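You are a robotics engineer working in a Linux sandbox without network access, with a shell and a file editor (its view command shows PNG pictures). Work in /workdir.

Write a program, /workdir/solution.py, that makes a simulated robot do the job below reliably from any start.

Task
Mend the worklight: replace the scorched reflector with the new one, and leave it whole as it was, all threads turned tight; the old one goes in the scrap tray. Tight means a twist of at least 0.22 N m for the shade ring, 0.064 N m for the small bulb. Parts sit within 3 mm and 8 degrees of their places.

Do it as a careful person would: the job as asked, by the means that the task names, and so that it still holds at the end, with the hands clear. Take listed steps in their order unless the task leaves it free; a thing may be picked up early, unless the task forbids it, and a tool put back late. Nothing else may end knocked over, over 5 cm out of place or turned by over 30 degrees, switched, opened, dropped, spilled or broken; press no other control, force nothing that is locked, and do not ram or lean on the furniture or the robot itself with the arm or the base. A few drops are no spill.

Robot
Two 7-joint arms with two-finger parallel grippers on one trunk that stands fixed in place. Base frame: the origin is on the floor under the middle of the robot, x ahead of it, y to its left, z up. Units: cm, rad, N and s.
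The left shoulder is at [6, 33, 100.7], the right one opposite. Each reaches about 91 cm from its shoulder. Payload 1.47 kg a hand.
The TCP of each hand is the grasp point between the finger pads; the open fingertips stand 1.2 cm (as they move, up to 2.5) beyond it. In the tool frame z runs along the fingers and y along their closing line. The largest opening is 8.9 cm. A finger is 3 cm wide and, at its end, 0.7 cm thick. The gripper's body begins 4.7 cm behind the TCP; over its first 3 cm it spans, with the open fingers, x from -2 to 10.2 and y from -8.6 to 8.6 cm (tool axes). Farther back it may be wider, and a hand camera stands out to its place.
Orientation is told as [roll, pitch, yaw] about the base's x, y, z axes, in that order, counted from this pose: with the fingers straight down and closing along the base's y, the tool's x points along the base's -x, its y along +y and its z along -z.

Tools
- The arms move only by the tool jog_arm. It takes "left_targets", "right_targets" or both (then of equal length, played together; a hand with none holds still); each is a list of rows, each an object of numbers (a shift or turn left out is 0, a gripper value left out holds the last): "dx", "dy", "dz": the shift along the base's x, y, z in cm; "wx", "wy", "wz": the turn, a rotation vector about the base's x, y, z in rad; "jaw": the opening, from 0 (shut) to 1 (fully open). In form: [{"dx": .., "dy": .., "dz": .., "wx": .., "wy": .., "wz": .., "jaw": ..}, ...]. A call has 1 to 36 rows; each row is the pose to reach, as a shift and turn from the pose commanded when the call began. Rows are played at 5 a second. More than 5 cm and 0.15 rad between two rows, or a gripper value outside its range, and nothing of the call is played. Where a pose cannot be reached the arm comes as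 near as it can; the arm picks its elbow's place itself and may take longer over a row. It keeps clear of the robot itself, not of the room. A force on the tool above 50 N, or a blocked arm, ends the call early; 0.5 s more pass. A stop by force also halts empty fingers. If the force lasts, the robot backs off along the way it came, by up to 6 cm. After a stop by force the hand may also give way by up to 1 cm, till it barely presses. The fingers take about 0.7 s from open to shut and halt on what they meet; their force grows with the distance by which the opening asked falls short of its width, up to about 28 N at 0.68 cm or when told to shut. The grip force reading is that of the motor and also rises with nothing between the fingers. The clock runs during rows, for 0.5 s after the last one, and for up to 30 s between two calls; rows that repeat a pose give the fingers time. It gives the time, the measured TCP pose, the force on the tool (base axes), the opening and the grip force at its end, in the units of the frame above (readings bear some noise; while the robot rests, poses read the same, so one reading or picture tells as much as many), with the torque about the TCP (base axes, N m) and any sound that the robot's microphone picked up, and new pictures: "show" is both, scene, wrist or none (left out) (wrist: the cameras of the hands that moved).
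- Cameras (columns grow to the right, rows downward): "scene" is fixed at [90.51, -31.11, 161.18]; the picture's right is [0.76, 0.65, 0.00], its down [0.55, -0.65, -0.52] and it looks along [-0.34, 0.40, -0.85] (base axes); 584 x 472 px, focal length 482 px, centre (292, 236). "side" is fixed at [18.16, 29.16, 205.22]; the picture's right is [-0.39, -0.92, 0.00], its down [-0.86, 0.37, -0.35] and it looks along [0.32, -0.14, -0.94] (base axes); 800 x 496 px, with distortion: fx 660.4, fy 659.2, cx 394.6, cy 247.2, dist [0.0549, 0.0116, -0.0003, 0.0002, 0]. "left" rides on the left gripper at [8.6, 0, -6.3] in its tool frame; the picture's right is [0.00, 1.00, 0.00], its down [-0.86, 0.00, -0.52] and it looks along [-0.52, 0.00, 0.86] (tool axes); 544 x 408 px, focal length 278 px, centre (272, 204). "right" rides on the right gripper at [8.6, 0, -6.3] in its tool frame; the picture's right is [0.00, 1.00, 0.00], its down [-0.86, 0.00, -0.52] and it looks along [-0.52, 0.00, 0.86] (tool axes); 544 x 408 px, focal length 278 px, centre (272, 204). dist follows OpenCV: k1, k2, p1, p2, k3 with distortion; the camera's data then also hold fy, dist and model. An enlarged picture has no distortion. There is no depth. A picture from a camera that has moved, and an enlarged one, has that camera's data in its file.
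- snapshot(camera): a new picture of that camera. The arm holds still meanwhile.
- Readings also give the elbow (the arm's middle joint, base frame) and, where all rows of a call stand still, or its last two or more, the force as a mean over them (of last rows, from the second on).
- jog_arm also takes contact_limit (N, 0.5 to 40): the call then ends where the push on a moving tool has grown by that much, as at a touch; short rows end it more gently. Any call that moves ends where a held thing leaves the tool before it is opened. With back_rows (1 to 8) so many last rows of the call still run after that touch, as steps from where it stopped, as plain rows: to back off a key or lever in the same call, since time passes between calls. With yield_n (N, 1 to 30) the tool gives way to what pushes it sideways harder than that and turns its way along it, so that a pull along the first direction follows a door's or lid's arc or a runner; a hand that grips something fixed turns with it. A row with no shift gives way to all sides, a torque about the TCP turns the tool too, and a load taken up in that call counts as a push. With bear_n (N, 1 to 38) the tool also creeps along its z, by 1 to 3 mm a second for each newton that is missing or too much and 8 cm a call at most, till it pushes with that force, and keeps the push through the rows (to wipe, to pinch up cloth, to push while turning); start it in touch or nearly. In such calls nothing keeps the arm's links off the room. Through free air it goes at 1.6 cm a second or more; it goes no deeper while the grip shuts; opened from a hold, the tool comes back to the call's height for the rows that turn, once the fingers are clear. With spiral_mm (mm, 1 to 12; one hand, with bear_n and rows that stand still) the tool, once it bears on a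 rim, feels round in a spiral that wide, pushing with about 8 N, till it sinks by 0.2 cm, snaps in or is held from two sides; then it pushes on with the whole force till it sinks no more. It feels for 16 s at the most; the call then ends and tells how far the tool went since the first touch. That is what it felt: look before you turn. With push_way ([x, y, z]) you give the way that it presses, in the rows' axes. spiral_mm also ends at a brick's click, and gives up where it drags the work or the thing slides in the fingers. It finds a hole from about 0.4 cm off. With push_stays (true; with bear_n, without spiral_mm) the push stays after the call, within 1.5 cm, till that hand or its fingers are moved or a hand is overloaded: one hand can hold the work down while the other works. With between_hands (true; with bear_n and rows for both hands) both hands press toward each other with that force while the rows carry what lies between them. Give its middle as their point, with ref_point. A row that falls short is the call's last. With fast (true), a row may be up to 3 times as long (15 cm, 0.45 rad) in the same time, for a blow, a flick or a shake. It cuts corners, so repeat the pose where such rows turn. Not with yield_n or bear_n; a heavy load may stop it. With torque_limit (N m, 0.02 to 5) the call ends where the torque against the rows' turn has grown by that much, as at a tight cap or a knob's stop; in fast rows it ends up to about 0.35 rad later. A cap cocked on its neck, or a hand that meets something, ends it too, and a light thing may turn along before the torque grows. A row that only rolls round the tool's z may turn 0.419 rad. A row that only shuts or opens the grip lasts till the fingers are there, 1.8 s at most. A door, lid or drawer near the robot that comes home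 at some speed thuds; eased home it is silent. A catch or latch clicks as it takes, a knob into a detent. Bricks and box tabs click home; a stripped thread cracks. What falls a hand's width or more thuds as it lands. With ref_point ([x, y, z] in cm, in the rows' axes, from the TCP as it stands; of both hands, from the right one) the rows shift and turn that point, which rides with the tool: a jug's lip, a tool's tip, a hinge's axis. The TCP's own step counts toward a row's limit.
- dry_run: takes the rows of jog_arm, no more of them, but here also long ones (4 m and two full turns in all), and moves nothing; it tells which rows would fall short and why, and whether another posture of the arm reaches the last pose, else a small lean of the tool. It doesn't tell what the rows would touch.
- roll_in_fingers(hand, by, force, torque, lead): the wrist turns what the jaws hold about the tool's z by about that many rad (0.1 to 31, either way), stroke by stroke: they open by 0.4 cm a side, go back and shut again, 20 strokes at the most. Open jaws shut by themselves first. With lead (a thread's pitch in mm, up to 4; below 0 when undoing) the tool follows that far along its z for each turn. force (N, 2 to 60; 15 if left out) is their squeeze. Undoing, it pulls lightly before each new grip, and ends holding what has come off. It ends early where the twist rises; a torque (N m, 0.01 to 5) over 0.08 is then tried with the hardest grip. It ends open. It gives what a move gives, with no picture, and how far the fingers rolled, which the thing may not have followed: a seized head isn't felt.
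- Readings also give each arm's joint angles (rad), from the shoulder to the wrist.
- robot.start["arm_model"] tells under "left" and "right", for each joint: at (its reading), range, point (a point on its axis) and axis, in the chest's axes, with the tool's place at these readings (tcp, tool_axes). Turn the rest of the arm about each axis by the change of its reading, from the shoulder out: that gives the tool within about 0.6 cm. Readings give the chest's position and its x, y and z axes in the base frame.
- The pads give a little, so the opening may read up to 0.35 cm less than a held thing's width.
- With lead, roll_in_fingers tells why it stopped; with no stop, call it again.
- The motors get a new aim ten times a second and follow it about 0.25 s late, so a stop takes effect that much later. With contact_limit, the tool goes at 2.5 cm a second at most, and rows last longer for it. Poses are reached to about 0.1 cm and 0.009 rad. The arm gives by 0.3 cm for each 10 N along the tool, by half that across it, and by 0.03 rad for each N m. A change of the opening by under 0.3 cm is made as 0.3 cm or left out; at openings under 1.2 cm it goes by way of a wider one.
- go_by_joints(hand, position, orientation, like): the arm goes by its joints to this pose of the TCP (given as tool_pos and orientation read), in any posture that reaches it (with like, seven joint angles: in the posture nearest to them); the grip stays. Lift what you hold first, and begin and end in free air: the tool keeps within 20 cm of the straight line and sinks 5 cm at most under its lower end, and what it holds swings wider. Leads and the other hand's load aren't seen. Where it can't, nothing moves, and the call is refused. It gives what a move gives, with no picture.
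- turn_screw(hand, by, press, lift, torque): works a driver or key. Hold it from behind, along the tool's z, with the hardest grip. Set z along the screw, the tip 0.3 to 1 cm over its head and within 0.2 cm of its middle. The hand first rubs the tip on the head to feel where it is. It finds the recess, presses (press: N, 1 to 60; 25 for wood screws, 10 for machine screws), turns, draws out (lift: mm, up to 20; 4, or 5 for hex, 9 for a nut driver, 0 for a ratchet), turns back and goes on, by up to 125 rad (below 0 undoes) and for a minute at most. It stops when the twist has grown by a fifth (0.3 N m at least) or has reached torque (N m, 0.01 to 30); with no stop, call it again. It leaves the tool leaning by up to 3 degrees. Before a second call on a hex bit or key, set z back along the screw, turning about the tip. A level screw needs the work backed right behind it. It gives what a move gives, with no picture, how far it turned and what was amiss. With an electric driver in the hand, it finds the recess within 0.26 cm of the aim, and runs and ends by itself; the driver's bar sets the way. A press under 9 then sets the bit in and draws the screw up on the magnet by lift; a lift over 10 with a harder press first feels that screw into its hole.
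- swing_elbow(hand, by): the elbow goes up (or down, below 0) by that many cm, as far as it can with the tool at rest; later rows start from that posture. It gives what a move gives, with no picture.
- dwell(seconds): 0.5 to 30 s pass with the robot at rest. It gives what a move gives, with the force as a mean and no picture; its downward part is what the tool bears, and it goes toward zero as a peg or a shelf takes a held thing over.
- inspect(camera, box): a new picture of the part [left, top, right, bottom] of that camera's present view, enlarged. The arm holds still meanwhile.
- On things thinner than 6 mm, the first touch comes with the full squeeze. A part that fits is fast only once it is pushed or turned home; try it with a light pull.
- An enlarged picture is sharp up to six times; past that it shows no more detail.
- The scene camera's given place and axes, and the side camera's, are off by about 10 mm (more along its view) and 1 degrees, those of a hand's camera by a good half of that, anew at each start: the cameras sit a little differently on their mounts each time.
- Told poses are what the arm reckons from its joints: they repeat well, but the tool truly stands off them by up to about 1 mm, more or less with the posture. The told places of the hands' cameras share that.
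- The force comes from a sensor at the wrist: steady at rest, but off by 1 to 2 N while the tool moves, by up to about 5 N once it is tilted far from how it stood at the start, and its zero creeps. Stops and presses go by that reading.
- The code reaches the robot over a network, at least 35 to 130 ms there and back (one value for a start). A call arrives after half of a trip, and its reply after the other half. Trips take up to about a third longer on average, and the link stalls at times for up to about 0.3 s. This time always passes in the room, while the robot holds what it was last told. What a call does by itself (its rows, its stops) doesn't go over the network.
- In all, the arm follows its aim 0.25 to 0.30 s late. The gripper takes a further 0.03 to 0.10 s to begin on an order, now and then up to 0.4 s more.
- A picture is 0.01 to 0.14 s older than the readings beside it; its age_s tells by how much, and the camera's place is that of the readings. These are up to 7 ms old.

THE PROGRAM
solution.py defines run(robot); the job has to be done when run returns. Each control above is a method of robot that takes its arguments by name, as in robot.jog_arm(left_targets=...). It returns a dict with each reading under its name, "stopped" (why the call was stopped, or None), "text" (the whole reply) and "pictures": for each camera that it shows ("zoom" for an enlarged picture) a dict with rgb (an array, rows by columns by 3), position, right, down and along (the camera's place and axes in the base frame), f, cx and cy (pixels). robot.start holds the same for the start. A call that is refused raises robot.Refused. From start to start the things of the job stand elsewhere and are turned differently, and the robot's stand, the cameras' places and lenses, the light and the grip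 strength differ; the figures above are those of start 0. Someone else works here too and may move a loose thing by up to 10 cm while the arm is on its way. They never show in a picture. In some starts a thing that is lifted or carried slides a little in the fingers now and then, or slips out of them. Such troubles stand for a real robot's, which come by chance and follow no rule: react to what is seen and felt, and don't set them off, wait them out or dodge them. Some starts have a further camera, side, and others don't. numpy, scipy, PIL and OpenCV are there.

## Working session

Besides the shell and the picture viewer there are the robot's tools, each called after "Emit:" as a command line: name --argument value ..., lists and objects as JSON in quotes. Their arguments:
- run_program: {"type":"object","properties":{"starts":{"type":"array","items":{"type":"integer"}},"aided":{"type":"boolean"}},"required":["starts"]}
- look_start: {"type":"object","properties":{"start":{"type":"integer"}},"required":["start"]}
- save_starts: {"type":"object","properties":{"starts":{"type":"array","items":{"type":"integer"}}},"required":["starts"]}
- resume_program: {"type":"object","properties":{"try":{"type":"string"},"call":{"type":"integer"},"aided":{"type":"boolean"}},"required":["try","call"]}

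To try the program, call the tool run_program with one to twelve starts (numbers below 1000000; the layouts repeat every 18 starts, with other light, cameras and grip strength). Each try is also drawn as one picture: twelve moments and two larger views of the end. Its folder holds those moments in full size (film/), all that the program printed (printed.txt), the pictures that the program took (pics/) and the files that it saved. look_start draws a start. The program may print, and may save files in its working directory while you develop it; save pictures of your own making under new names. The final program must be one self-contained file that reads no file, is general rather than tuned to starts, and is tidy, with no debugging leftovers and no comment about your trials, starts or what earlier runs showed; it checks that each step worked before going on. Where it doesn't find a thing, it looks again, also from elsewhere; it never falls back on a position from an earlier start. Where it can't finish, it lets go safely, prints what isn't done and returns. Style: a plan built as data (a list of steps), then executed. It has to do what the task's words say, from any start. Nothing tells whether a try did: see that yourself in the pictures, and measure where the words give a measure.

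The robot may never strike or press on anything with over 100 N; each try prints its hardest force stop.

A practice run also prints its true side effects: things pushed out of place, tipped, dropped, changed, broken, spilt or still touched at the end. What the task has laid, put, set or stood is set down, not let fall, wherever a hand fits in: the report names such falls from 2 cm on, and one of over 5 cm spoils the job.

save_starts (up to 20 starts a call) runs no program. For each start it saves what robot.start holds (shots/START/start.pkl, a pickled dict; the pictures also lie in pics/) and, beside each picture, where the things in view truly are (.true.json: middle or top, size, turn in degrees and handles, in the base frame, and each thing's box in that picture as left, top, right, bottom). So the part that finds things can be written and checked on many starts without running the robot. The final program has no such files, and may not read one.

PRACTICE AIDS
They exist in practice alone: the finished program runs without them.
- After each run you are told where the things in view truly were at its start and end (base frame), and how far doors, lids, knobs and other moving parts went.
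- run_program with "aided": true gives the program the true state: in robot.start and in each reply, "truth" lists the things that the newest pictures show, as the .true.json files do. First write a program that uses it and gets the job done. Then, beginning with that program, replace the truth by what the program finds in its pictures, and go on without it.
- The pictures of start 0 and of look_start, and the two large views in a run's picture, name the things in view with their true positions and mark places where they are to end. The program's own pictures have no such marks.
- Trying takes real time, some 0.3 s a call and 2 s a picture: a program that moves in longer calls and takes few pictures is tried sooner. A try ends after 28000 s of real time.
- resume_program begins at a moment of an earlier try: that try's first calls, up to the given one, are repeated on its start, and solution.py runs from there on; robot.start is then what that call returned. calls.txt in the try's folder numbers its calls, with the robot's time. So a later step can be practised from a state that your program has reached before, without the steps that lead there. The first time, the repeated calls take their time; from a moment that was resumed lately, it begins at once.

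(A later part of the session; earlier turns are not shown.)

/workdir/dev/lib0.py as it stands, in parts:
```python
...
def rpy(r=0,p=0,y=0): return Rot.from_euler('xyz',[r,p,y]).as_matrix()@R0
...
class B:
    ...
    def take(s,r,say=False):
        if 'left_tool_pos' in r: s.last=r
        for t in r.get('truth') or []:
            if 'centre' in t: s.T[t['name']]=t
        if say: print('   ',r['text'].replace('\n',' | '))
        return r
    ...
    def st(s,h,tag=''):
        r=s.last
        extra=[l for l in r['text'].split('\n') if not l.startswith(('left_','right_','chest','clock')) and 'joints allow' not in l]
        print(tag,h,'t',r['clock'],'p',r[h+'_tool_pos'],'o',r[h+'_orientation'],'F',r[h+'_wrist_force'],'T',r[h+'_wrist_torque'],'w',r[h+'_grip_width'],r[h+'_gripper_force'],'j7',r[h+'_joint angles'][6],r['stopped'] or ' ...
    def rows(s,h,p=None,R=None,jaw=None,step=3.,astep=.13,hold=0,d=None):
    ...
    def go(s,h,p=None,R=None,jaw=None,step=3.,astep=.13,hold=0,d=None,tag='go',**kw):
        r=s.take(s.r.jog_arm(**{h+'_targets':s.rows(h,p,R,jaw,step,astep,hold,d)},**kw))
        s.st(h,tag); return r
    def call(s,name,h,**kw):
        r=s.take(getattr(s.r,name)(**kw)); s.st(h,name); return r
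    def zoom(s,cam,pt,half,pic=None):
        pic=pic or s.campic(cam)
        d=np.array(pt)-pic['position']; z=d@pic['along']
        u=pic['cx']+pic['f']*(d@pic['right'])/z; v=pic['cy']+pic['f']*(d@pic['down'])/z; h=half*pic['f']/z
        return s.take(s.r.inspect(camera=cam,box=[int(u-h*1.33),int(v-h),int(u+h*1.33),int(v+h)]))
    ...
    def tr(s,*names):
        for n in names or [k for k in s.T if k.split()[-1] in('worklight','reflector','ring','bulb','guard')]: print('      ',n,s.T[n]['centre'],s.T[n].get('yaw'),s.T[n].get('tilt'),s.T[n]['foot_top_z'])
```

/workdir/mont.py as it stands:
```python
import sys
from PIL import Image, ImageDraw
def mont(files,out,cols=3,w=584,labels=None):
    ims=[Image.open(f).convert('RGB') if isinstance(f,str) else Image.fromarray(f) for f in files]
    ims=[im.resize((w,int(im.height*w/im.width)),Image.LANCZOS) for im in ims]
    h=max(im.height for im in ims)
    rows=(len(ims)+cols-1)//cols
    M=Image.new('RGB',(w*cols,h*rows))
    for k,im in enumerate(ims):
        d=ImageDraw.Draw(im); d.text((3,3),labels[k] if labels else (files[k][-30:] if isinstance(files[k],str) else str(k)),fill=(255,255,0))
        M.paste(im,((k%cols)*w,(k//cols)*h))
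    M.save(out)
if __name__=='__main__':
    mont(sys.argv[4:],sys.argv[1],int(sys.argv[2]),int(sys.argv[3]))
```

Emit:
resume_program --try "runs/003_start11" --call 23 --aided true

```text
start 11: the program ran to its end; ended at 141 s after 13 calls; force stops 0; side effects: lamp globe is still touched; picture: runs/004_start11/film.png
truly, at the start (base frame, cm): worklight middle [55.0, 1.6, 77.3], turned -55.0 degrees; new reflector middle [55.7, 23.3, 73.5], turned -97.0 degrees; shade ring middle [55.0, 1.6, 81.5], turned -55.0 degrees; small bulb middle [55.0, 1.6, 84.3], turned -55.0 degrees; wire guard middle [55.0, 1.6, 85.4], turned -55.0 degrees; scorched reflector middle [55.0, 1.6, 81.9], turned -55.0 degrees; scrap tray top [58.0, -25.0, 72.4], turned -85.0 degrees; scrap tray middle [58.0, -25.0, 73.7], turned -85.0 degrees; orange tester screwdriver middle [73.0, 20.1, 72.6], turned -12.0 degrees; white plug middle [77.2, 17.9, 74.0], turned 161.0 degrees
truly, at the end (base frame, cm): worklight middle [55.0, 1.6, 77.3], turned -55.0 degrees; new reflector middle [55.7, 23.3, 73.5], turned -97.0 degrees; shade ring middle [55.0, 1.6, 81.5], turned -55.0 degrees; small bulb middle [55.1, 1.6, 85.7], turned -165.0 degrees; wire guard middle [62.4, 11.0, 75.6], turned -40.0 degrees; scorched reflector middle [55.0, 1.6, 81.9], turned -55.0 degrees; scrap tray top [58.0, -25.0, 72.4], turned -85.0 degrees; orange tester screwdriver middle [73.0, 20.1, 72.6], turned -12.0 degrees; white plug middle [79.7, 10.0, 73.7], turned 85.0 degrees; white plug middle [77.8, 14.1, 73.3], turned -151.0 degrees; white plug middle [77.2, 17.9, 74.0], turned 161.0 degrees; scrap tray middle [58.0, -25.0, 73.7], turned -85.0 degrees; white plug middle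 [83.5, 9.2, 73.7], turned -82.0 degrees; steel colander middle [82.5, 15.6, 76.3], turned -117.0 degrees; white plug middle [84.3, 13.7, 73.3], turned 150.0 degrees; worklight leaflet middle [84.3, -16.3, 85.3], turned -89.0 degrees
 row 2 (row 2: the arm is stretched; short by 1.8 cm and 0.0 rad)']
go right t 41.2 p [62.38, 11.63, 84.91] o [0.0, -0.003, 0.002] F [-0.1, 0.2, 0.1] T [-0.02, 0.0, 0.0] w 7.56 0.2 j7 -2.548  ['heard: thud']
go right t 42.3 p [62.38, 11.66, 85.3] o [0.002, -0.005, 0.002] F [-0.1, -0.1, -0.2] T [0.01, -0.01, -0.02] w 7.6 0.0 j7 -2.541  ['right hand out of reach, approached as far as the arm can: row 1 (row 1: the arm is stretched; short by 2.2 cm and 0.0 rad)']
go right t 44.3 p [54.94, 1.65, 94.93] o [0.004, 0.0, 0.002] F [-0.6, 0.6, -0.7] T [-0.05, -0.04, -0.03] w 7.56 0.0 j7 -2.663  
       worklight [55.0, 1.6, 77.3] -55.0 0 [72.0, 82.6]
       new reflector [55.7, 23.3, 73.5] -97.0 0 [72.0, 75.0]
       shade ring [55.0, 1.6, 81.5] -55.0 0 [80.6, 82.5]
       small bulb [55.0, 1.6, 84.3] -55.0 0 [80.6, 88.0]
       wire guard [62.4, 11.0, 75.6] -40.0 0 [72.0, 79.2]
       scorched reflector [55.0, 1.6, 81.9] -55.0 0 [80.4, 83.4]
go right t 48.7 p [55.07, 1.53, 86.07] o [0.004, 0.003, 0.0] F [0.1, 0.0, 0.0] T [0.0, 0.01, -0.01] w 6.19 0.0 j7 -2.686  
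roll_in_fingers right t 78.4 p [54.97, 1.59, 86.35] o [0.0, -0.007, -1.189] F [0.0, 0.1, -0.1] T [-0.01, -0.01, 0.0] w 6.42 0.1 j7 -1.452  ['fingers rolled: -3.002', 'strokes: 3']
go right t 79.3 p [54.97, 1.59, 86.35] o [0.0, -0.007, -1.189] F [-0.1, 0.1, 0.0] T [-0.02, -0.02, 0.0] w 6.42 0.0 j7 -1.452  
       worklight [55.0, 1.6, 77.3] -55.0 0 [72.0, 82.6]
       new reflector [55.7, 23.3, 73.5] -97.0 0 [72.0, 75.0]
       shade ring [55.0, 1.6, 81.5] -55.0 0 [80.6, 82.5]
       small bulb [55.0, 1.6, 84.5] 116.0 0 [80.8, 88.2]
       wire guard [62.4, 11.0, 75.6] -40.0 0 [72.0, 79.2]
       scorched reflector [55.0, 1.6, 81.9] -55.0 0 [80.4, 83.4]
roll_in_fingers right t 140.4 p [54.99, 1.61, 87.74] o [0.004, -0.007, 0.218] F [0.1, -0.1, -0.4] T [0.0, 0.01, -0.01] w 4.29 28.1 j7 -2.567 it has come off its thread and is still held ['fingers rolled: -13.963', 'strokes: 5', 'stopped: it has come off its thread and is still held']
go right t 141.3 p [54.99, 1.61, 87.72] o [0.004, -0.007, 0.218] F [0.0, 0.0, -0.5] T [0.0, 0.01, -0.02] w 4.29 27.4 j7 -2.567  
       worklight [55.0, 1.6, 77.3] -55.0 0 [72.0, 82.6]
       new reflector [55.7, 23.3, 73.5] -97.0 0 [72.0, 75.0]
       shade ring [55.0, 1.6, 81.5] -55.0 0 [80.6, 82.5]
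       small bulb [55.1, 1.6, 85.7] -165.0 1 [82.0, 89.4]
       wire guard [62.4, 11.0, 75.6] -40.0 0 [72.0, 79.2]
       scorched reflector [55.0, 1.6, 81.9] -55.0 0 [80.4, 83.4]
```

```bash
cd /workdir; cat > dev/e3.py <<'E'
def run(robot):
    b=B(robot); h='right'
    x,y=55.0,1.6
    b.go(h,d=[0,0,9],step=1.5,show='wrist')
    b.go(h,[x,y,97],rpy())
    b.zoom(h,[x,y,94],5)
    b.zoom(h,[x,y,82],5)
    b.go('left',[x-3,y+16,97],rpy(0,0,-1.2))
    b.go('left',[x-2,y+12,96],rpy(0,-.9,-1.4),show='wrist')
    b.zoom('left',[x,y,95],5)
    b.go('left',[40,30,103],rpy())
    b.go(h,[x-4,y+13,97],rpy())
    b.go(h,[x-4,y+13,79.5],rpy())
    b.go(h,d=[0,0,-3],step=.15,contact_limit=2,show='wrist');b.tr()
    b.go(h,jaw=.7,hold=3,show='wrist');b.tr()
    b.go(h,d=[0,0,18],show='both');b.tr()
    b.go(h,[x,y,92],rpy(),jaw=.85)
    b.zoom(h,[x,y,82],4)
E
cat dev/lib0.py dev/e3.py > solution.py; tail -1 runs/004_start11/calls.txt
```

```text
36 141.3 s jog_arm
```

Emit:
resume_program --try "runs/004_start11" --call 36 --aided true

```text
start 11: the program crashed; ended at 150 s after 7 calls; force stops 0; side effects: lamp globe is still touched; picture: runs/005_start11/film.png
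truly, at the start (base frame, cm): worklight middle [55.0, 1.6, 77.3], turned -55.0 degrees; new reflector middle [55.7, 23.3, 73.5], turned -97.0 degrees; shade ring middle [55.0, 1.6, 81.5], turned -55.0 degrees; small bulb middle [55.0, 1.6, 84.3], turned -55.0 degrees; wire guard middle [55.0, 1.6, 85.4], turned -55.0 degrees; scorched reflector middle [55.0, 1.6, 81.9], turned -55.0 degrees; scrap tray top [58.0, -25.0, 72.4], turned -85.0 degrees; scrap tray middle [58.0, -25.0, 73.7], turned -85.0 degrees; orange tester screwdriver middle [73.0, 20.1, 72.6], turned -12.0 degrees; white plug middle [77.2, 17.9, 74.0], turned 161.0 degrees
truly, at the end (base frame, cm): worklight middle [55.0, 1.6, 77.3], turned -55.0 degrees; new reflector middle [55.7, 23.3, 73.5], turned -97.0 degrees; shade ring middle [55.0, 1.6, 81.5], turned -55.0 degrees; small bulb middle [55.1, 1.5, 95.1], turned -176.0 degrees; wire guard middle [62.1, 12.7, 75.6], turned -42.0 degrees; scorched reflector middle [55.0, 1.6, 81.9], turned -55.0 degrees; scrap tray top [58.0, -25.0, 72.4], turned -85.0 degrees; orange tester screwdriver middle [73.0, 20.1, 72.6], turned -12.0 degrees; white plug middle [79.7, 10.0, 73.7], turned 85.0 degrees; white plug middle [77.2, 17.9, 74.0], turned 161.0 degrees; white plug middle [77.8, 14.1, 73.3], turned -151.0 degrees; three-way socket block middle [73.7, 32.3, 73.0], turned -171.0 degrees; scrap tray middle [58.0, -25.0, 73.7], turned -85.0 degrees; worklight leaflet middle [84.3, -16.3, 85.3], turned -89.0 degrees; steel colander middle [82.5, 15.6, 76.3], turned -117.0 degrees; white plug middle [83.5, 9.2, 73.7], turned -82.0 degrees
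go right t 143.4 p [54.94, 1.66, 96.68] o [0.012, -0.002, 0.222] F [0.2, -0.2, -0.5] T [0.03, 0.04, 0.0] w 4.33 27.8 j7 -2.611  
go right t 144.6 p [55.0, 1.5, 96.87] o [-0.002, 0.002, -0.002] F [-0.2, 0.1, -0.7] T [-0.04, -0.02, -0.02] w 4.33 27.4 j7 -2.396  
go left t 148.4 p [51.15, 18.41, 97.16] o [-0.005, 0.005, -1.131] F [0.0, -0.1, 0.1] T [0.02, 0.0, 0.0] w 8.89 0.1 j7 -3.058  ['left hand out of reach, approached as far as the arm can: row 10 (row 10: joint 7 at its end (1 is at the shoulder); short by 1.2 cm and 0.07 rad)']
go left t 149.3 p [51.13, 18.38, 97.14] o [-0.007, -0.002, -1.133] F [0.2, -0.3, 0.2] T [0.04, 0.03, 0.01] w 8.89 0.2 j7 -3.058  ['left hand out of reach, approached as far as the arm can: row 1 (row 1: joint 7 at its end (1 is at the shoulder); short by 0.6 cm and 0.105 rad)']
Traceback (most recent call last):
  File "solution.py", line 58, in run
    b.zoom('left',[x,y,95],5)
    ~~~~~~^^^^^^^^^^^^^^^^^^^
  File "solution.py", line 42, in zoom
    return s.take(s.r.inspect(camera=cam,box=[int(u-h*1.33),int(v-h),int(u+h*1.33),int(v+h)]))
                  ~~~~~~~~~~~^^^^^^^^^^^^^^^^^^^^^^^^^^^^^^^^^^^^^^^^^^^^^^^^^^^^^^^^^^^^^^^^
Refused: 509 is not a number from 0 to 408
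```

```bash
cd /workdir; python3 - <<'E'
s=open('dev/lib0.py').read()
s=s.replace("return s.take(s.r.inspect(camera=cam,box=[int(u-h*1.33),int(v-h),int(u+h*1.33),int(v+h)]))","W,H=(544,408) if cam in('left','right') else pic['rgb'].shape[1::-1]\n        u=np.clip(u,h*1.33,W-h*1.33); v=np.clip(v,h,H-h)\n        return s.take(s.r.inspect(camera=cam,box=[max(0,int(u-h*1.33)),max(0,int(v-h)),min(W,int(u+h*1.33)),min(H,int(v+h))]))")
open('dev/lib0.py','w').write(s)
E
cat > dev/e3.py <<'E'
def run(robot):
    b=B(robot); h='right'
    x,y=55.0,1.6
    b.go('left',[42,26,100],rpy())
    b.go(h,[x-3,y+13,97],rpy())
    b.zoom('scene',[x-3,y+13,95],5)
    b.go(h,[x-3,y+13,79.5],rpy())
    b.go(h,d=[0,0,-3],step=.15,contact_limit=2,show='wrist');b.tr()
    b.go(h,jaw=.7,hold=3,show='wrist');b.tr()
    b.go(h,d=[0,0,18],show='both');b.tr()
    b.go(h,[x,y,92],rpy(),jaw=.85)
    b.zoom(h,[x,y,82],4)
E
cat dev/lib0.py dev/e3.py > solution.py; tail -1 runs/005_start11/calls.txt
```

```text
42 149.3 s jog_arm
```

Emit:
resume_program --try "runs/005_start11" --call 42 --aided true

```text
start 11: the program crashed; ended at 154 s after 2 calls; force stops 0; side effects: lamp globe is still touched; picture: runs/006_start11/film.png
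truly, at the start (base frame, cm): worklight middle [55.0, 1.6, 77.3], turned -55.0 degrees; new reflector middle [55.7, 23.3, 73.5], turned -97.0 degrees; shade ring middle [55.0, 1.6, 81.5], turned -55.0 degrees; small bulb middle [55.0, 1.6, 84.3], turned -55.0 degrees; wire guard middle [55.0, 1.6, 85.4], turned -55.0 degrees; scorched reflector middle [55.0, 1.6, 81.9], turned -55.0 degrees; scrap tray top [58.0, -25.0, 72.4], turned -85.0 degrees; scrap tray middle [58.0, -25.0, 73.7], turned -85.0 degrees; orange tester screwdriver middle [73.0, 20.1, 72.6], turned -12.0 degrees; white plug middle [77.2, 17.9, 74.0], turned 161.0 degrees
truly, at the end (base frame, cm): worklight middle [55.0, 1.6, 77.3], turned -55.0 degrees; new reflector middle [55.7, 23.3, 73.5], turned -97.0 degrees; shade ring middle [55.0, 1.6, 81.5], turned -55.0 degrees; small bulb middle [52.0, 14.5, 95.1], turned -176.0 degrees; wire guard middle [62.1, 12.7, 75.6], turned -42.0 degrees; scorched reflector middle [55.0, 1.6, 81.9], turned -55.0 degrees; scrap tray top [58.0, -25.0, 72.4], turned -85.0 degrees; orange tester screwdriver middle [73.0, 20.1, 72.6], turned -12.0 degrees; white plug middle [77.2, 17.9, 74.0], turned 161.0 degrees; white plug middle [77.8, 14.1, 73.3], turned -151.0 degrees; white plug middle [79.7, 10.0, 73.7], turned 85.0 degrees; three-way socket block middle [73.7, 32.3, 73.0], turned -171.0 degrees; steel colander middle [82.5, 15.6, 76.3], turned -117.0 degrees; white plug middle [81.5, 20.7, 73.4], turned 137.0 degrees; white plug middle [81.3, 32.0, 76.6], turned 109.0 degrees; white plug middle [83.7, 17.2, 74.3], turned -72.0 degrees
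go left t 152.6 p [42.07, 26.05, 99.9] o [0.002, 0.0, -0.003] F [0.1, -0.2, 0.2] T [0.03, 0.02, 0.0] w 8.89 0.0 j7 -1.857  
go right t 154.3 p [52.0, 14.56, 96.97] o [-0.002, 0.0, -0.003] F [0.2, -0.2, -0.4] T [0.0, 0.01, -0.01] w 4.33 27.6 j7 -2.201  
Traceback (most recent call last):
  File "solution.py", line 56, in run
    b.zoom('scene',[x-3,y+13,95],5)
    ~~~~~~^^^^^^^^^^^^^^^^^^^^^^^^^
  File "solution.py", line 39, in zoom
    pic=pic or s.campic(cam)
               ~~~~~~~~^^^^^
  File "solution.py", line 46, in campic
    if cam in('scene','side'): return s.r.start['pictures'][cam]
                                      ~~~~~~~~~~~~~~~~~~~~~^^^^^
KeyError: 'scene'
```

```bash
cd /workdir; python3 mont.py v/a.png 3 640 runs/005_start11/pics/*zoom*.png runs/006_start11/pics/*zoom*.png $(ls runs/006_start11/pics/*right.png | tail -3); ls runs/005_start11/pics/*.png
```

```text
runs/005_start11/pics/047_right.png
runs/005_start11/pics/047_scene.png
runs/005_start11/pics/048_right.png
runs/005_start11/pics/050_zoom.png
runs/005_start11/pics/051_zoom.png
runs/005_start11/pics/053_left.pngls: cannot access 'runs/006_start11/pics/*right.png': No such file or directory
Traceback (most recent call last):
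  File "/workdir/mont.py", line 14, in <module>
    mont(sys.argv[4:],sys.argv[1],int(sys.argv[2]),int(sys.argv[3]))
    ~~~~^^^^^^^^^^^^^^^^^^^^^^^^^^^^^^^^^^^^^^^^^^^^^^^^^^^^^^^^^^^^
  File "/workdir/mont.py", line 4, in mont
    ims=[Image.open(f).convert('RGB') if isinstance(f,str) else Image.fromarray(f) for f in files]
         ~~~~~~~~~~^^^
FileNotFoundError: [Errno 2] No such file or directory: 'runs/006_start11/pics/*zoom*.png'
```

View /workdir/v/a.png

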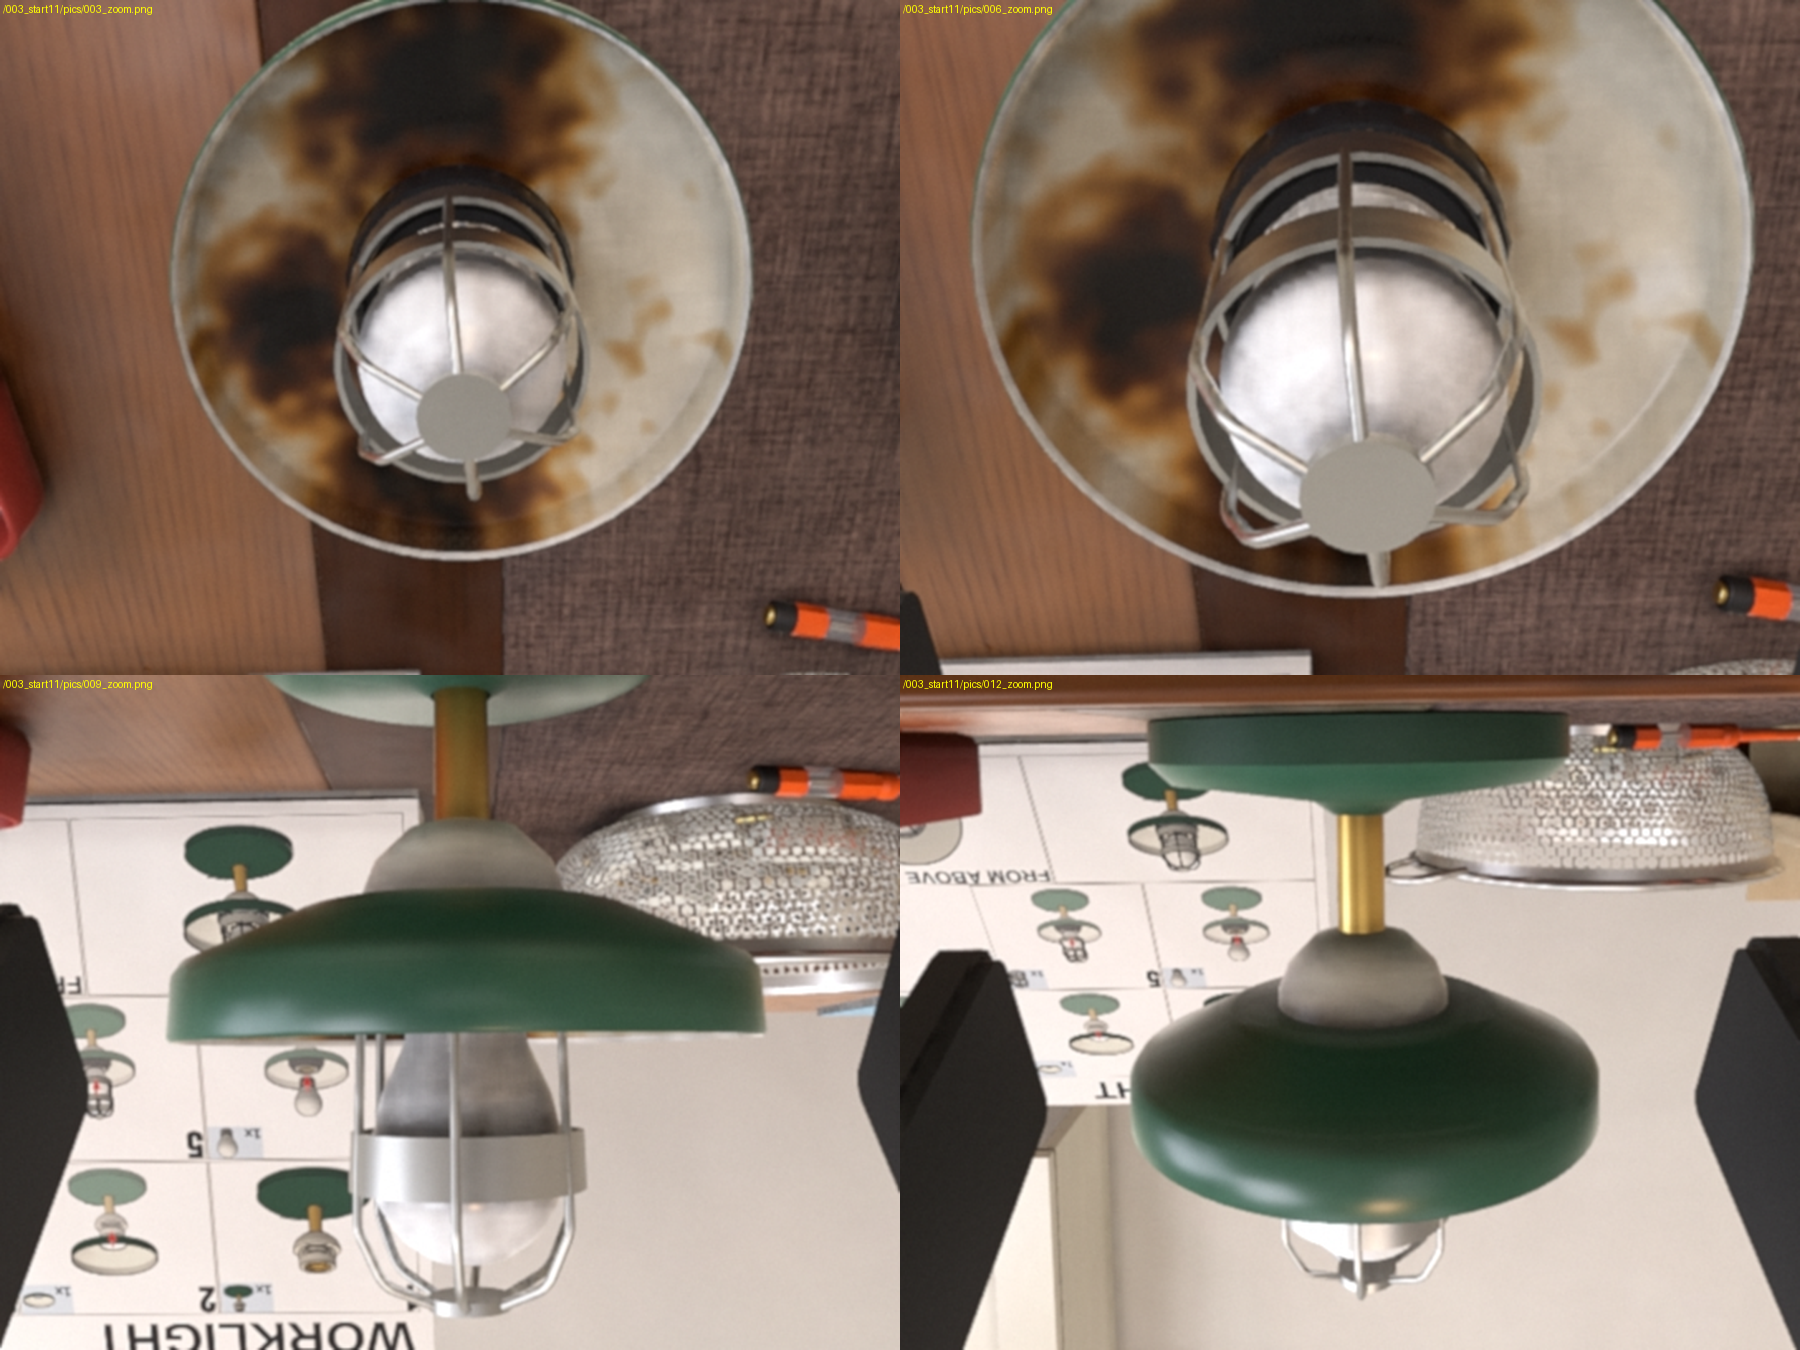

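```bash
cd /workdir; sed -i "s/return s.r.start\['pictures'\]\[cam\]/return s.r.snapshot(camera=cam)['pictures'][cam]/" dev/lib0.py; cat dev/lib0.py dev/e3.py > solution.py
```

```text
(no output)
```

Emit:
resume_program --try "runs/005_start11" --call 42 --aided true

```text
start 11: the program ran to its end; ended at 164 s after 10 calls; force stops 0; side effects: none; picture: runs/007_start11/film.png
truly, at the start (base frame, cm): worklight middle [55.0, 1.6, 77.3], turned -55.0 degrees; new reflector middle [55.7, 23.3, 73.5], turned -97.0 degrees; shade ring middle [55.0, 1.6, 81.5], turned -55.0 degrees; small bulb middle [55.0, 1.6, 84.3], turned -55.0 degrees; wire guard middle [55.0, 1.6, 85.4], turned -55.0 degrees; scorched reflector middle [55.0, 1.6, 81.9], turned -55.0 degrees; scrap tray top [58.0, -25.0, 72.4], turned -85.0 degrees; scrap tray middle [58.0, -25.0, 73.7], turned -85.0 degrees; orange tester screwdriver middle [73.0, 20.1, 72.6], turned -12.0 degrees; white plug middle [77.2, 17.9, 74.0], turned 161.0 degrees
truly, at the end (base frame, cm): worklight middle [55.0, 1.6, 77.3], turned -55.0 degrees; new reflector middle [55.7, 23.3, 73.5], turned -97.0 degrees; shade ring middle [55.0, 1.6, 81.5], turned -55.0 degrees; small bulb middle [52.0, 14.4, 75.7], turned 179.0 degrees; wire guard middle [62.1, 12.7, 75.6], turned -42.0 degrees; scorched reflector middle [55.0, 1.5, 81.9], turned -54.0 degrees; scrap tray top [58.0, -25.0, 72.4], turned -85.0 degrees; orange tester screwdriver middle [73.0, 20.1, 72.6], turned -12.0 degrees; white plug middle [79.7, 10.0, 73.7], turned 85.0 degrees; white plug middle [77.8, 14.1, 73.3], turned -151.0 degrees; white plug middle [77.2, 17.9, 74.0], turned 161.0 degrees; scrap tray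 middle [58.0, -25.0, 73.7], turned -85.0 degrees; steel colander middle [82.5, 15.6, 76.3], turned -117.0 degrees; white plug middle [83.5, 9.2, 73.7], turned -82.0 degrees; worklight leaflet middle [84.3, -16.3, 85.3], turned -89.0 degrees; white plug middle [84.3, 13.7, 73.3], turned 150.0 degrees
go left t 152.6 p [42.07, 26.05, 99.9] o [0.002, 0.0, -0.003] F [0.1, -0.2, 0.2] T [0.03, 0.02, 0.0] w 8.89 0.0 j7 -1.857  
go right t 154.3 p [52.0, 14.56, 96.97] o [-0.002, 0.0, -0.003] F [0.2, -0.2, -0.4] T [0.0, 0.01, -0.01] w 4.33 27.6 j7 -2.201  
go right t 156.5 p [52.03, 14.62, 79.59] o [0.003, -0.004, 0.007] F [0.0, 0.1, -0.2] T [-0.01, 0.02, -0.01] w 4.33 27.5 j7 -2.154  
go right t 158.2 p [51.94, 14.64, 78.99] o [0.001, -0.002, 0.007] F [-0.2, 0.3, -0.1] T [-0.01, 0.01, -0.02] w 4.33 27.4 j7 -2.15 stopped in row 5 (right hand): the force on the tool changed by as much as was asked; the commanded pose now lies on the row's line, as far along as the tool got ["stopped in row 5 (right hand): the force on the tool changed by as much as was asked; the commanded pose now lies on the row's line, as far along as the tool got"]
       worklight [55.0, 1.6, 77.3] -55.0 0 [72.0, 82.6]
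       new reflector [55.7, 23.3, 73.5] -97.0 0 [72.0, 75.0]
       shade ring [55.0, 1.6, 81.5] -55.0 0 [80.6, 82.5]
       small bulb [52.0, 14.6, 77.1] -176.0 1 [73.4, 80.8]
       wire guard [62.1, 12.7, 75.6] -42.0 0 [72.0, 79.2]
       scorched reflector [55.0, 1.6, 81.9] -55.0 0 [80.4, 83.4]
go right t 159.9 p [51.92, 14.66, 79.03] o [-0.002, -0.003, 0.007] F [-0.6, 1.3, 1.2] T [-0.13, -0.03, -0.05] w 6.19 0.1 j7 -2.147  
       worklight [55.0, 1.6, 77.3] -55.0 0 [72.0, 82.6]
       new reflector [55.7, 23.3, 73.5] -97.0 0 [72.0, 75.0]
       shade ring [55.0, 1.6, 81.5] -55.0 0 [80.6, 82.5]
       small bulb [52.0, 14.4, 75.7] 179.0 0 [72.0, 79.3]
       wire guard [62.1, 12.7, 75.6] -42.0 0 [72.0, 79.2]
       scorched reflector [55.0, 1.6, 81.9] -54.0 0 [80.4, 83.4]
go right t 161.8 p [51.89, 14.65, 96.88] o [0.002, -0.002, 0.007] F [-0.2, 0.1, -0.8] T [-0.02, -0.02, -0.02] w 6.23 0.0 j7 -2.204  
       worklight [55.0, 1.6, 77.3] -55.0 0 [72.0, 82.6]
       new reflector [55.7, 23.3, 73.5] -97.0 0 [72.0, 75.0]
       shade ring [55.0, 1.6, 81.5] -55.0 0 [80.6, 82.5]
       small bulb [52.0, 14.4, 75.7] 179.0 0 [72.0, 79.3]
       wire guard [62.1, 12.7, 75.6] -42.0 0 [72.0, 79.2]
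       scorched reflector [55.0, 1.5, 81.9] -54.0 0 [80.4, 83.4]
go right t 163.5 p [55.05, 1.57, 92.14] o [0.002, -0.004, -0.002] F [-0.2, -0.2, -0.2] T [0.01, -0.01, -0.02] w 7.52 0.0 j7 -2.37
```

```bash
cd /workdir; python3 mont.py v/a.png 3 640 runs/005_start11/pics/*zoom*.png runs/007_start11/pics/*zoom*.png $(ls runs/007_start11/pics/*right.png | tail -3) runs/005_start11/pics/048_right.png $(ls runs/007_start11/pics/*scene.png | tail -1)
```

```text
(no output)
```

View /workdir/v/a.png

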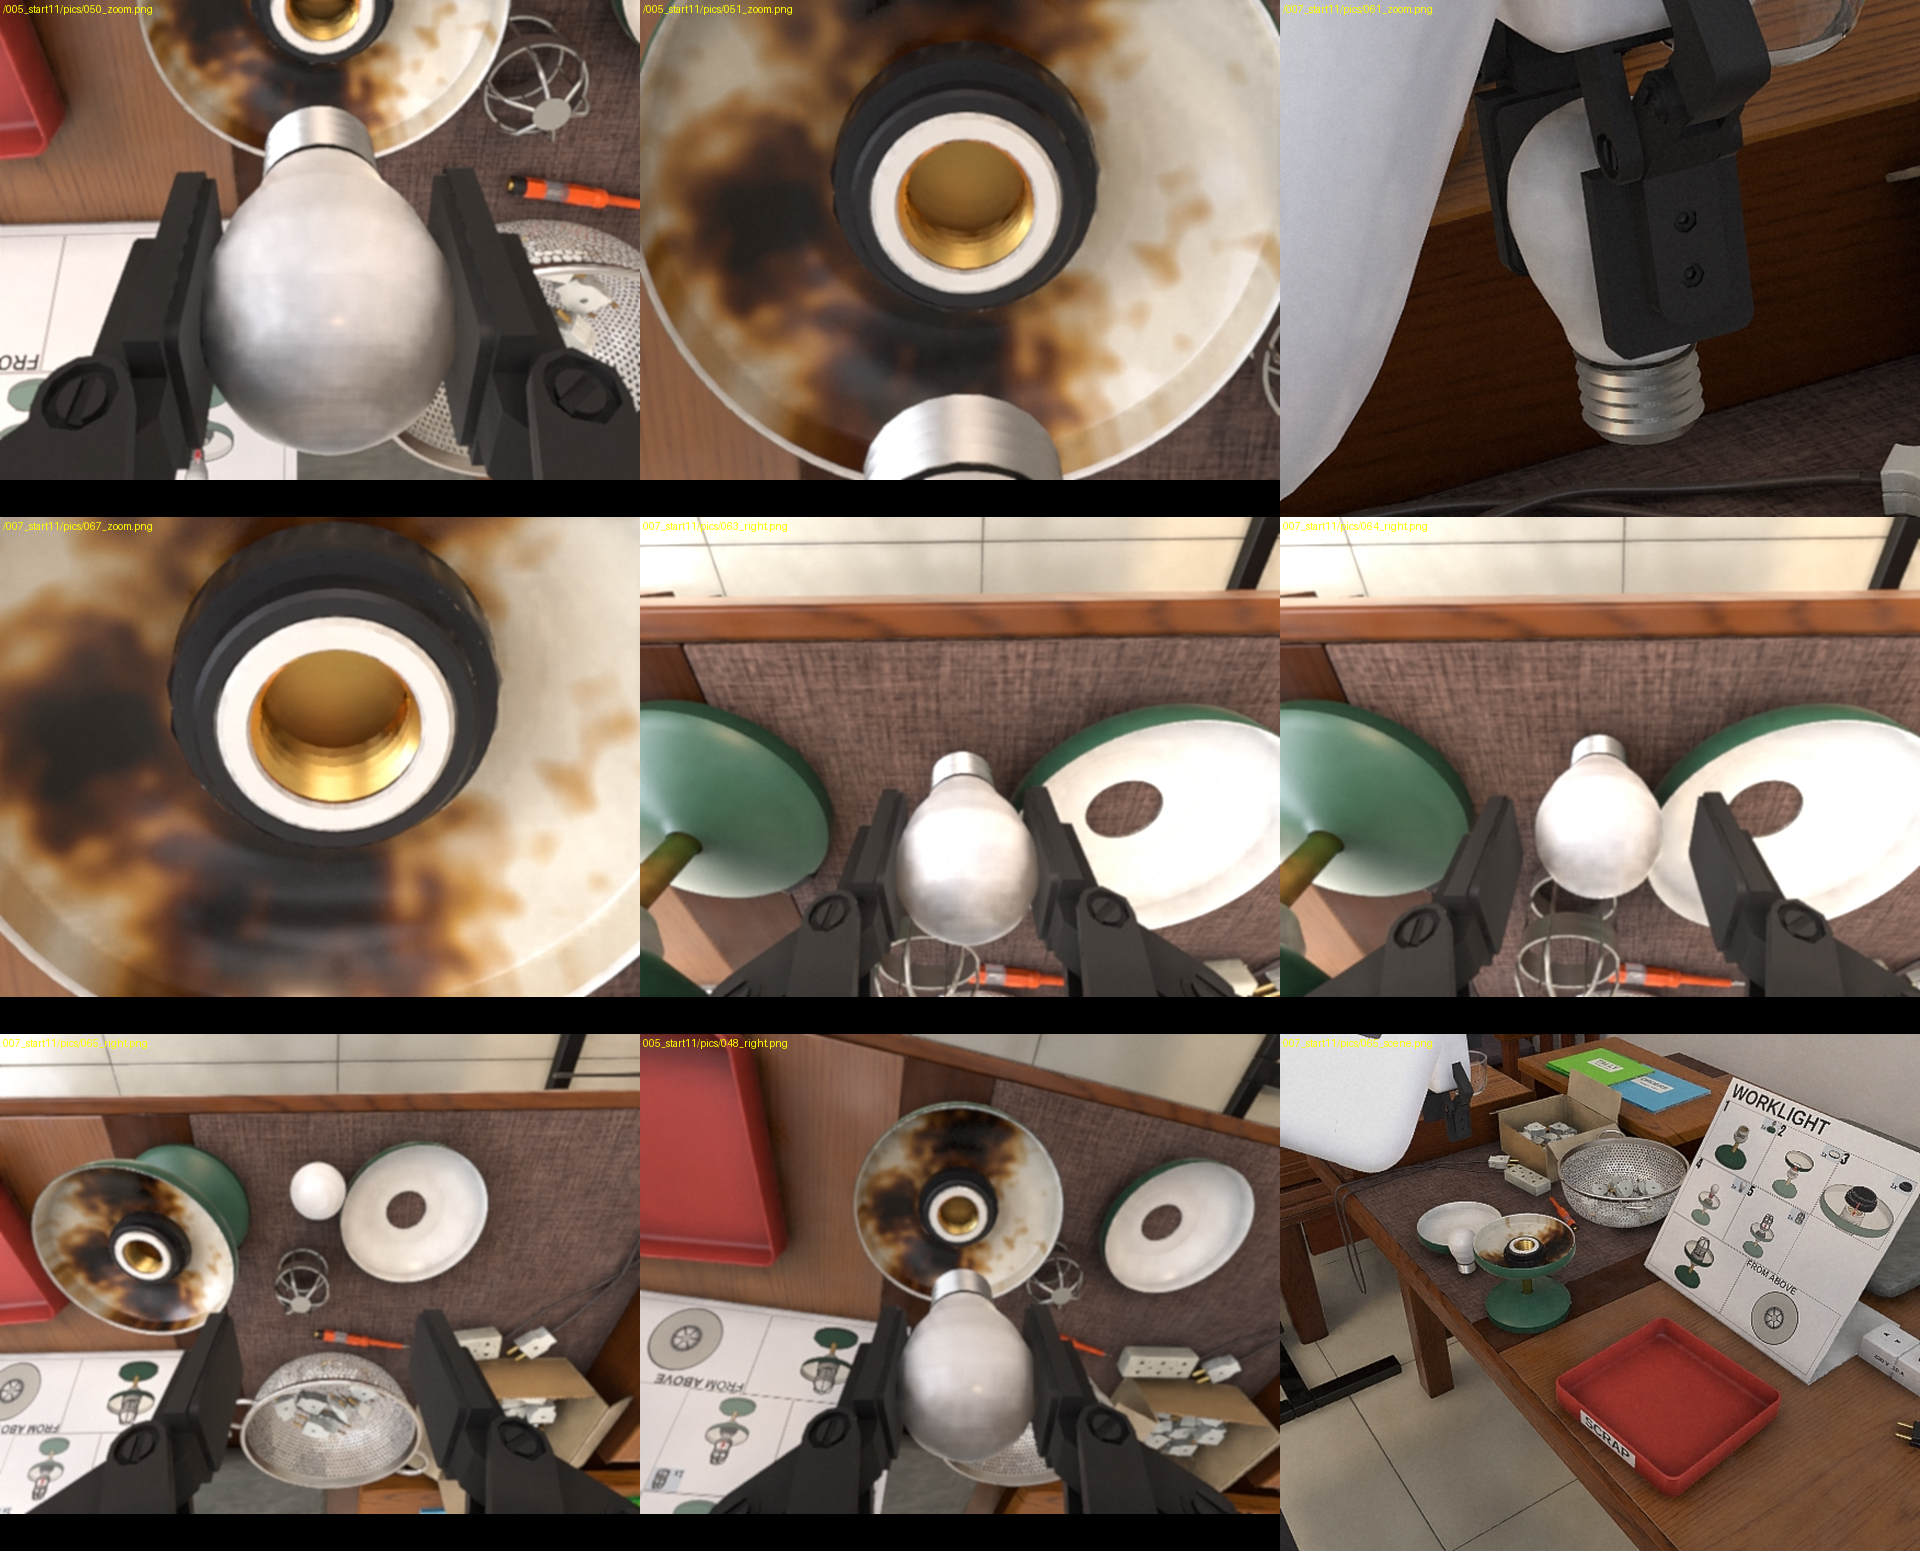

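```bash
cd /workdir; python3 - <<'E'
s=open('dev/lib0.py').read()
s=s.replace("r['stopped'] or '',extra or '')","(r['stopped'] or '')[:70],[e for e in extra if 'stopped in row' not in e] or '')")
open('dev/lib0.py','w').write(s)
E
cat > dev/e4.py <<'E'
def run(robot):
    b=B(robot); h='right'
    x,y=55.0,1.6
    b.go(h,[x,y,86],rpy(),jaw=.76)
    b.go(h,d=[0,0,-4],step=.15,contact_limit=2,show='wrist')
    b.go(h,d=[0,0,.35],hold=1)
    b.zoom('scene',[x,y,83],6)
    b.go(h,jaw=0,hold=2,show='wrist')
    b.zoom('scene',[x,y,83],6)
    b.call('roll_in_fingers',h,hand=h,by=-1.5,force=40,lead=-2)
    b.go(h,show='wrist'); b.tr('worklight','shade ring','scorched reflector')
    b.call('roll_in_fingers',h,hand=h,by=-30,force=20,lead=-2)
    b.go(h,show='both'); b.tr('worklight','shade ring','scorched reflector')
E
cat dev/lib0.py dev/e4.py > solution.py; tail -1 runs/007_start11/calls.txt
```

```text
52 163.6 s inspect
```

Emit:
resume_program --try "runs/007_start11" --call 52 --aided true

```text
start 11: the program ran to its end; ended at 263 s after 12 calls; force stops 0; side effects: none; picture: runs/008_start11/film.png
truly, at the start (base frame, cm): worklight middle [55.0, 1.6, 77.3], turned -55.0 degrees; new reflector middle [55.7, 23.3, 73.5], turned -97.0 degrees; shade ring middle [55.0, 1.6, 81.5], turned -55.0 degrees; small bulb middle [55.0, 1.6, 84.3], turned -55.0 degrees; wire guard middle [55.0, 1.6, 85.4], turned -55.0 degrees; scorched reflector middle [55.0, 1.6, 81.9], turned -55.0 degrees; scrap tray top [58.0, -25.0, 72.4], turned -85.0 degrees; scrap tray middle [58.0, -25.0, 73.7], turned -85.0 degrees; orange tester screwdriver middle [73.0, 20.1, 72.6], turned -12.0 degrees; white plug middle [77.2, 17.9, 74.0], turned 161.0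 degrees
truly, at the end (base frame, cm): worklight middle [55.0, 1.6, 77.3], turned -55.0 degrees; new reflector middle [55.7, 23.3, 73.5], turned -97.0 degrees; shade ring middle [55.0, 1.6, 82.2], turned -138.0 degrees; small bulb middle [52.0, 14.4, 75.7], turned 179.0 degrees; wire guard middle [62.1, 12.7, 75.6], turned -42.0 degrees; scorched reflector middle [55.1, 1.5, 81.9], turned -54.0 degrees; scrap tray top [58.0, -25.0, 72.4], turned -85.0 degrees; orange tester screwdriver middle [73.0, 20.1, 72.6], turned -12.0 degrees; white plug middle [79.7, 10.0, 73.7], turned 85.0 degrees; white plug middle [77.8, 14.1, 73.3], turned -151.0 degrees; white plug middle [77.2, 17.9, 74.0], turned 161.0 degrees; scrap tray middle [58.0, -25.0, 73.7], turned -85.0 degrees; white plug middle [83.5, 9.2, 73.7], turned -82.0 degrees; steel colander middle [82.5, 15.6, 76.3], turned -117.0 degrees; white plug middle [84.3, 13.7, 73.3], turned 150.0 degrees; white plug middle [81.5, 20.7, 73.4], turned 137.0 degrees
go right t 164.9 p [54.97, 1.74, 86.0] o [-0.002, 0.002, -0.003] F [0.2, -0.2, -0.1] T [0.02, 0.03, 0.0] w 6.73 0.0 j7 -2.34  
go right t 170.5 p [55.0, 1.69, 82.76] o [-0.002, 0.002, -0.003] F [-0.1, -0.4, 0.6] T [0.0, -0.01, 0.0] w 6.73 0.0 j7 -2.325 stopped in row 25 (right hand): the force on the tool changed by as mu 
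go right t 171.6 p [54.99, 1.68, 83.05] o [-0.002, 0.002, -0.003] F [0.1, -0.2, -0.2] T [0.02, 0.01, -0.01] w 6.73 0.1 j7 -2.325  
go right t 173.4 p [55.01, 1.61, 83.08] o [-0.004, 0.003, -0.003] F [0.5, 0.0, -0.3] T [0.07, 0.07, -0.02] w 5.78 27.3 j7 -2.327  
roll_in_fingers right t 187.2 p [54.97, 1.62, 83.22] o [0.0, 0.007, 0.454] F [-0.1, 0.0, -0.3] T [0.0, 0.0, -0.02] w 7.14 0.1 j7 -2.738  ['fingers rolled: -1.501', 'strokes: 2']
go right t 188.1 p [54.97, 1.63, 83.22] o [0.0, 0.007, 0.454] F [0.0, -0.1, -0.2] T [0.01, 0.02, -0.02] w 7.14 0.0 j7 -2.738  
       worklight [55.0, 1.6, 77.3] -55.0 0 [72.0, 82.6]
       shade ring [55.0, 1.6, 81.6] 31.0 0 [80.7, 82.6]
       scorched reflector [55.0, 1.5, 81.9] -54.0 0 [80.4, 83.4]
roll_in_fingers right t 261.7 p [55.0, 1.62, 84.1] o [-0.005, -0.007, 0.63] F [-0.1, 0.0, -0.2] T [0.01, -0.01, -0.01] w 7.14 0.0 j7 -2.84  ['fingers rolled: -15.882', 'strokes: 6']
go right t 262.6 p [55.0, 1.61, 84.09] o [-0.005, -0.007, 0.63] F [0.0, -0.1, -0.2] T [0.01, 0.02, -0.01] w 7.14 0.0 j7 -2.84  
       worklight [55.0, 1.6, 77.3] -55.0 0 [72.0, 82.6]
       shade ring [55.0, 1.6, 82.2] -138.0 0 [81.3, 83.2]
       scorched reflector [55.1, 1.5, 81.9] -54.0 0 [80.4, 83.4]
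```

```bash
cd /workdir; cat > dev/e5.py <<'E'
def run(robot):
    b=B(robot); h='right'
    x,y=55.0,1.6
    b.go(h,[x,y,83.9],rpy())
    b.call('roll_in_fingers',h,hand=h,by=-30,force=20,lead=-2.5)
    b.go(h,show='wrist'); b.tr('worklight','shade ring','scorched reflector')
    b.go(h,d=[0,0,8],step=1.5)
    b.go(h,[x,y,93],rpy(),show='wrist')
    b.zoom(h,[x,y,82],4)
    b.zoom('scene',[x,y,86],7)
    b.go(h,[x+3,y-41,93],rpy())
    b.go(h,[x+3,y-41,76],rpy())
    b.go(h,d=[0,0,-3],step=.15,contact_limit=2,show='wrist');b.tr('shade ring')
    b.go(h,jaw=.8,hold=3)
    b.go(h,d=[0,0,12],show='wrist');b.tr('shade ring')
    b.go(h,[x,y-6.75,92],rpy(),jaw=.3)
    b.go(h,[x,y-6.75,85.0],rpy(),contact_limit=3,show='wrist')
    b.go(h,[x,y-6.75,84.3],rpy(),contact_limit=3)
    b.go(h,jaw=0,hold=3,show='wrist');b.tr('scorched reflector')
    b.zoom('scene',[x,y-3,83],8)
    b.go(h,d=[0,0,1],step=.2,contact_limit=4,show='wrist');b.tr('scorched reflector')
    b.go(h,d=[0,0,4],step=.5,contact_limit=4,show='wrist');b.tr('scorched reflector')
    b.zoom('scene',[x,y-3,85],8)
E
cat dev/lib0.py dev/e5.py > solution.py; tail -1 runs/008_start11/calls.txt
```

```text
64 262.6 s jog_arm
```

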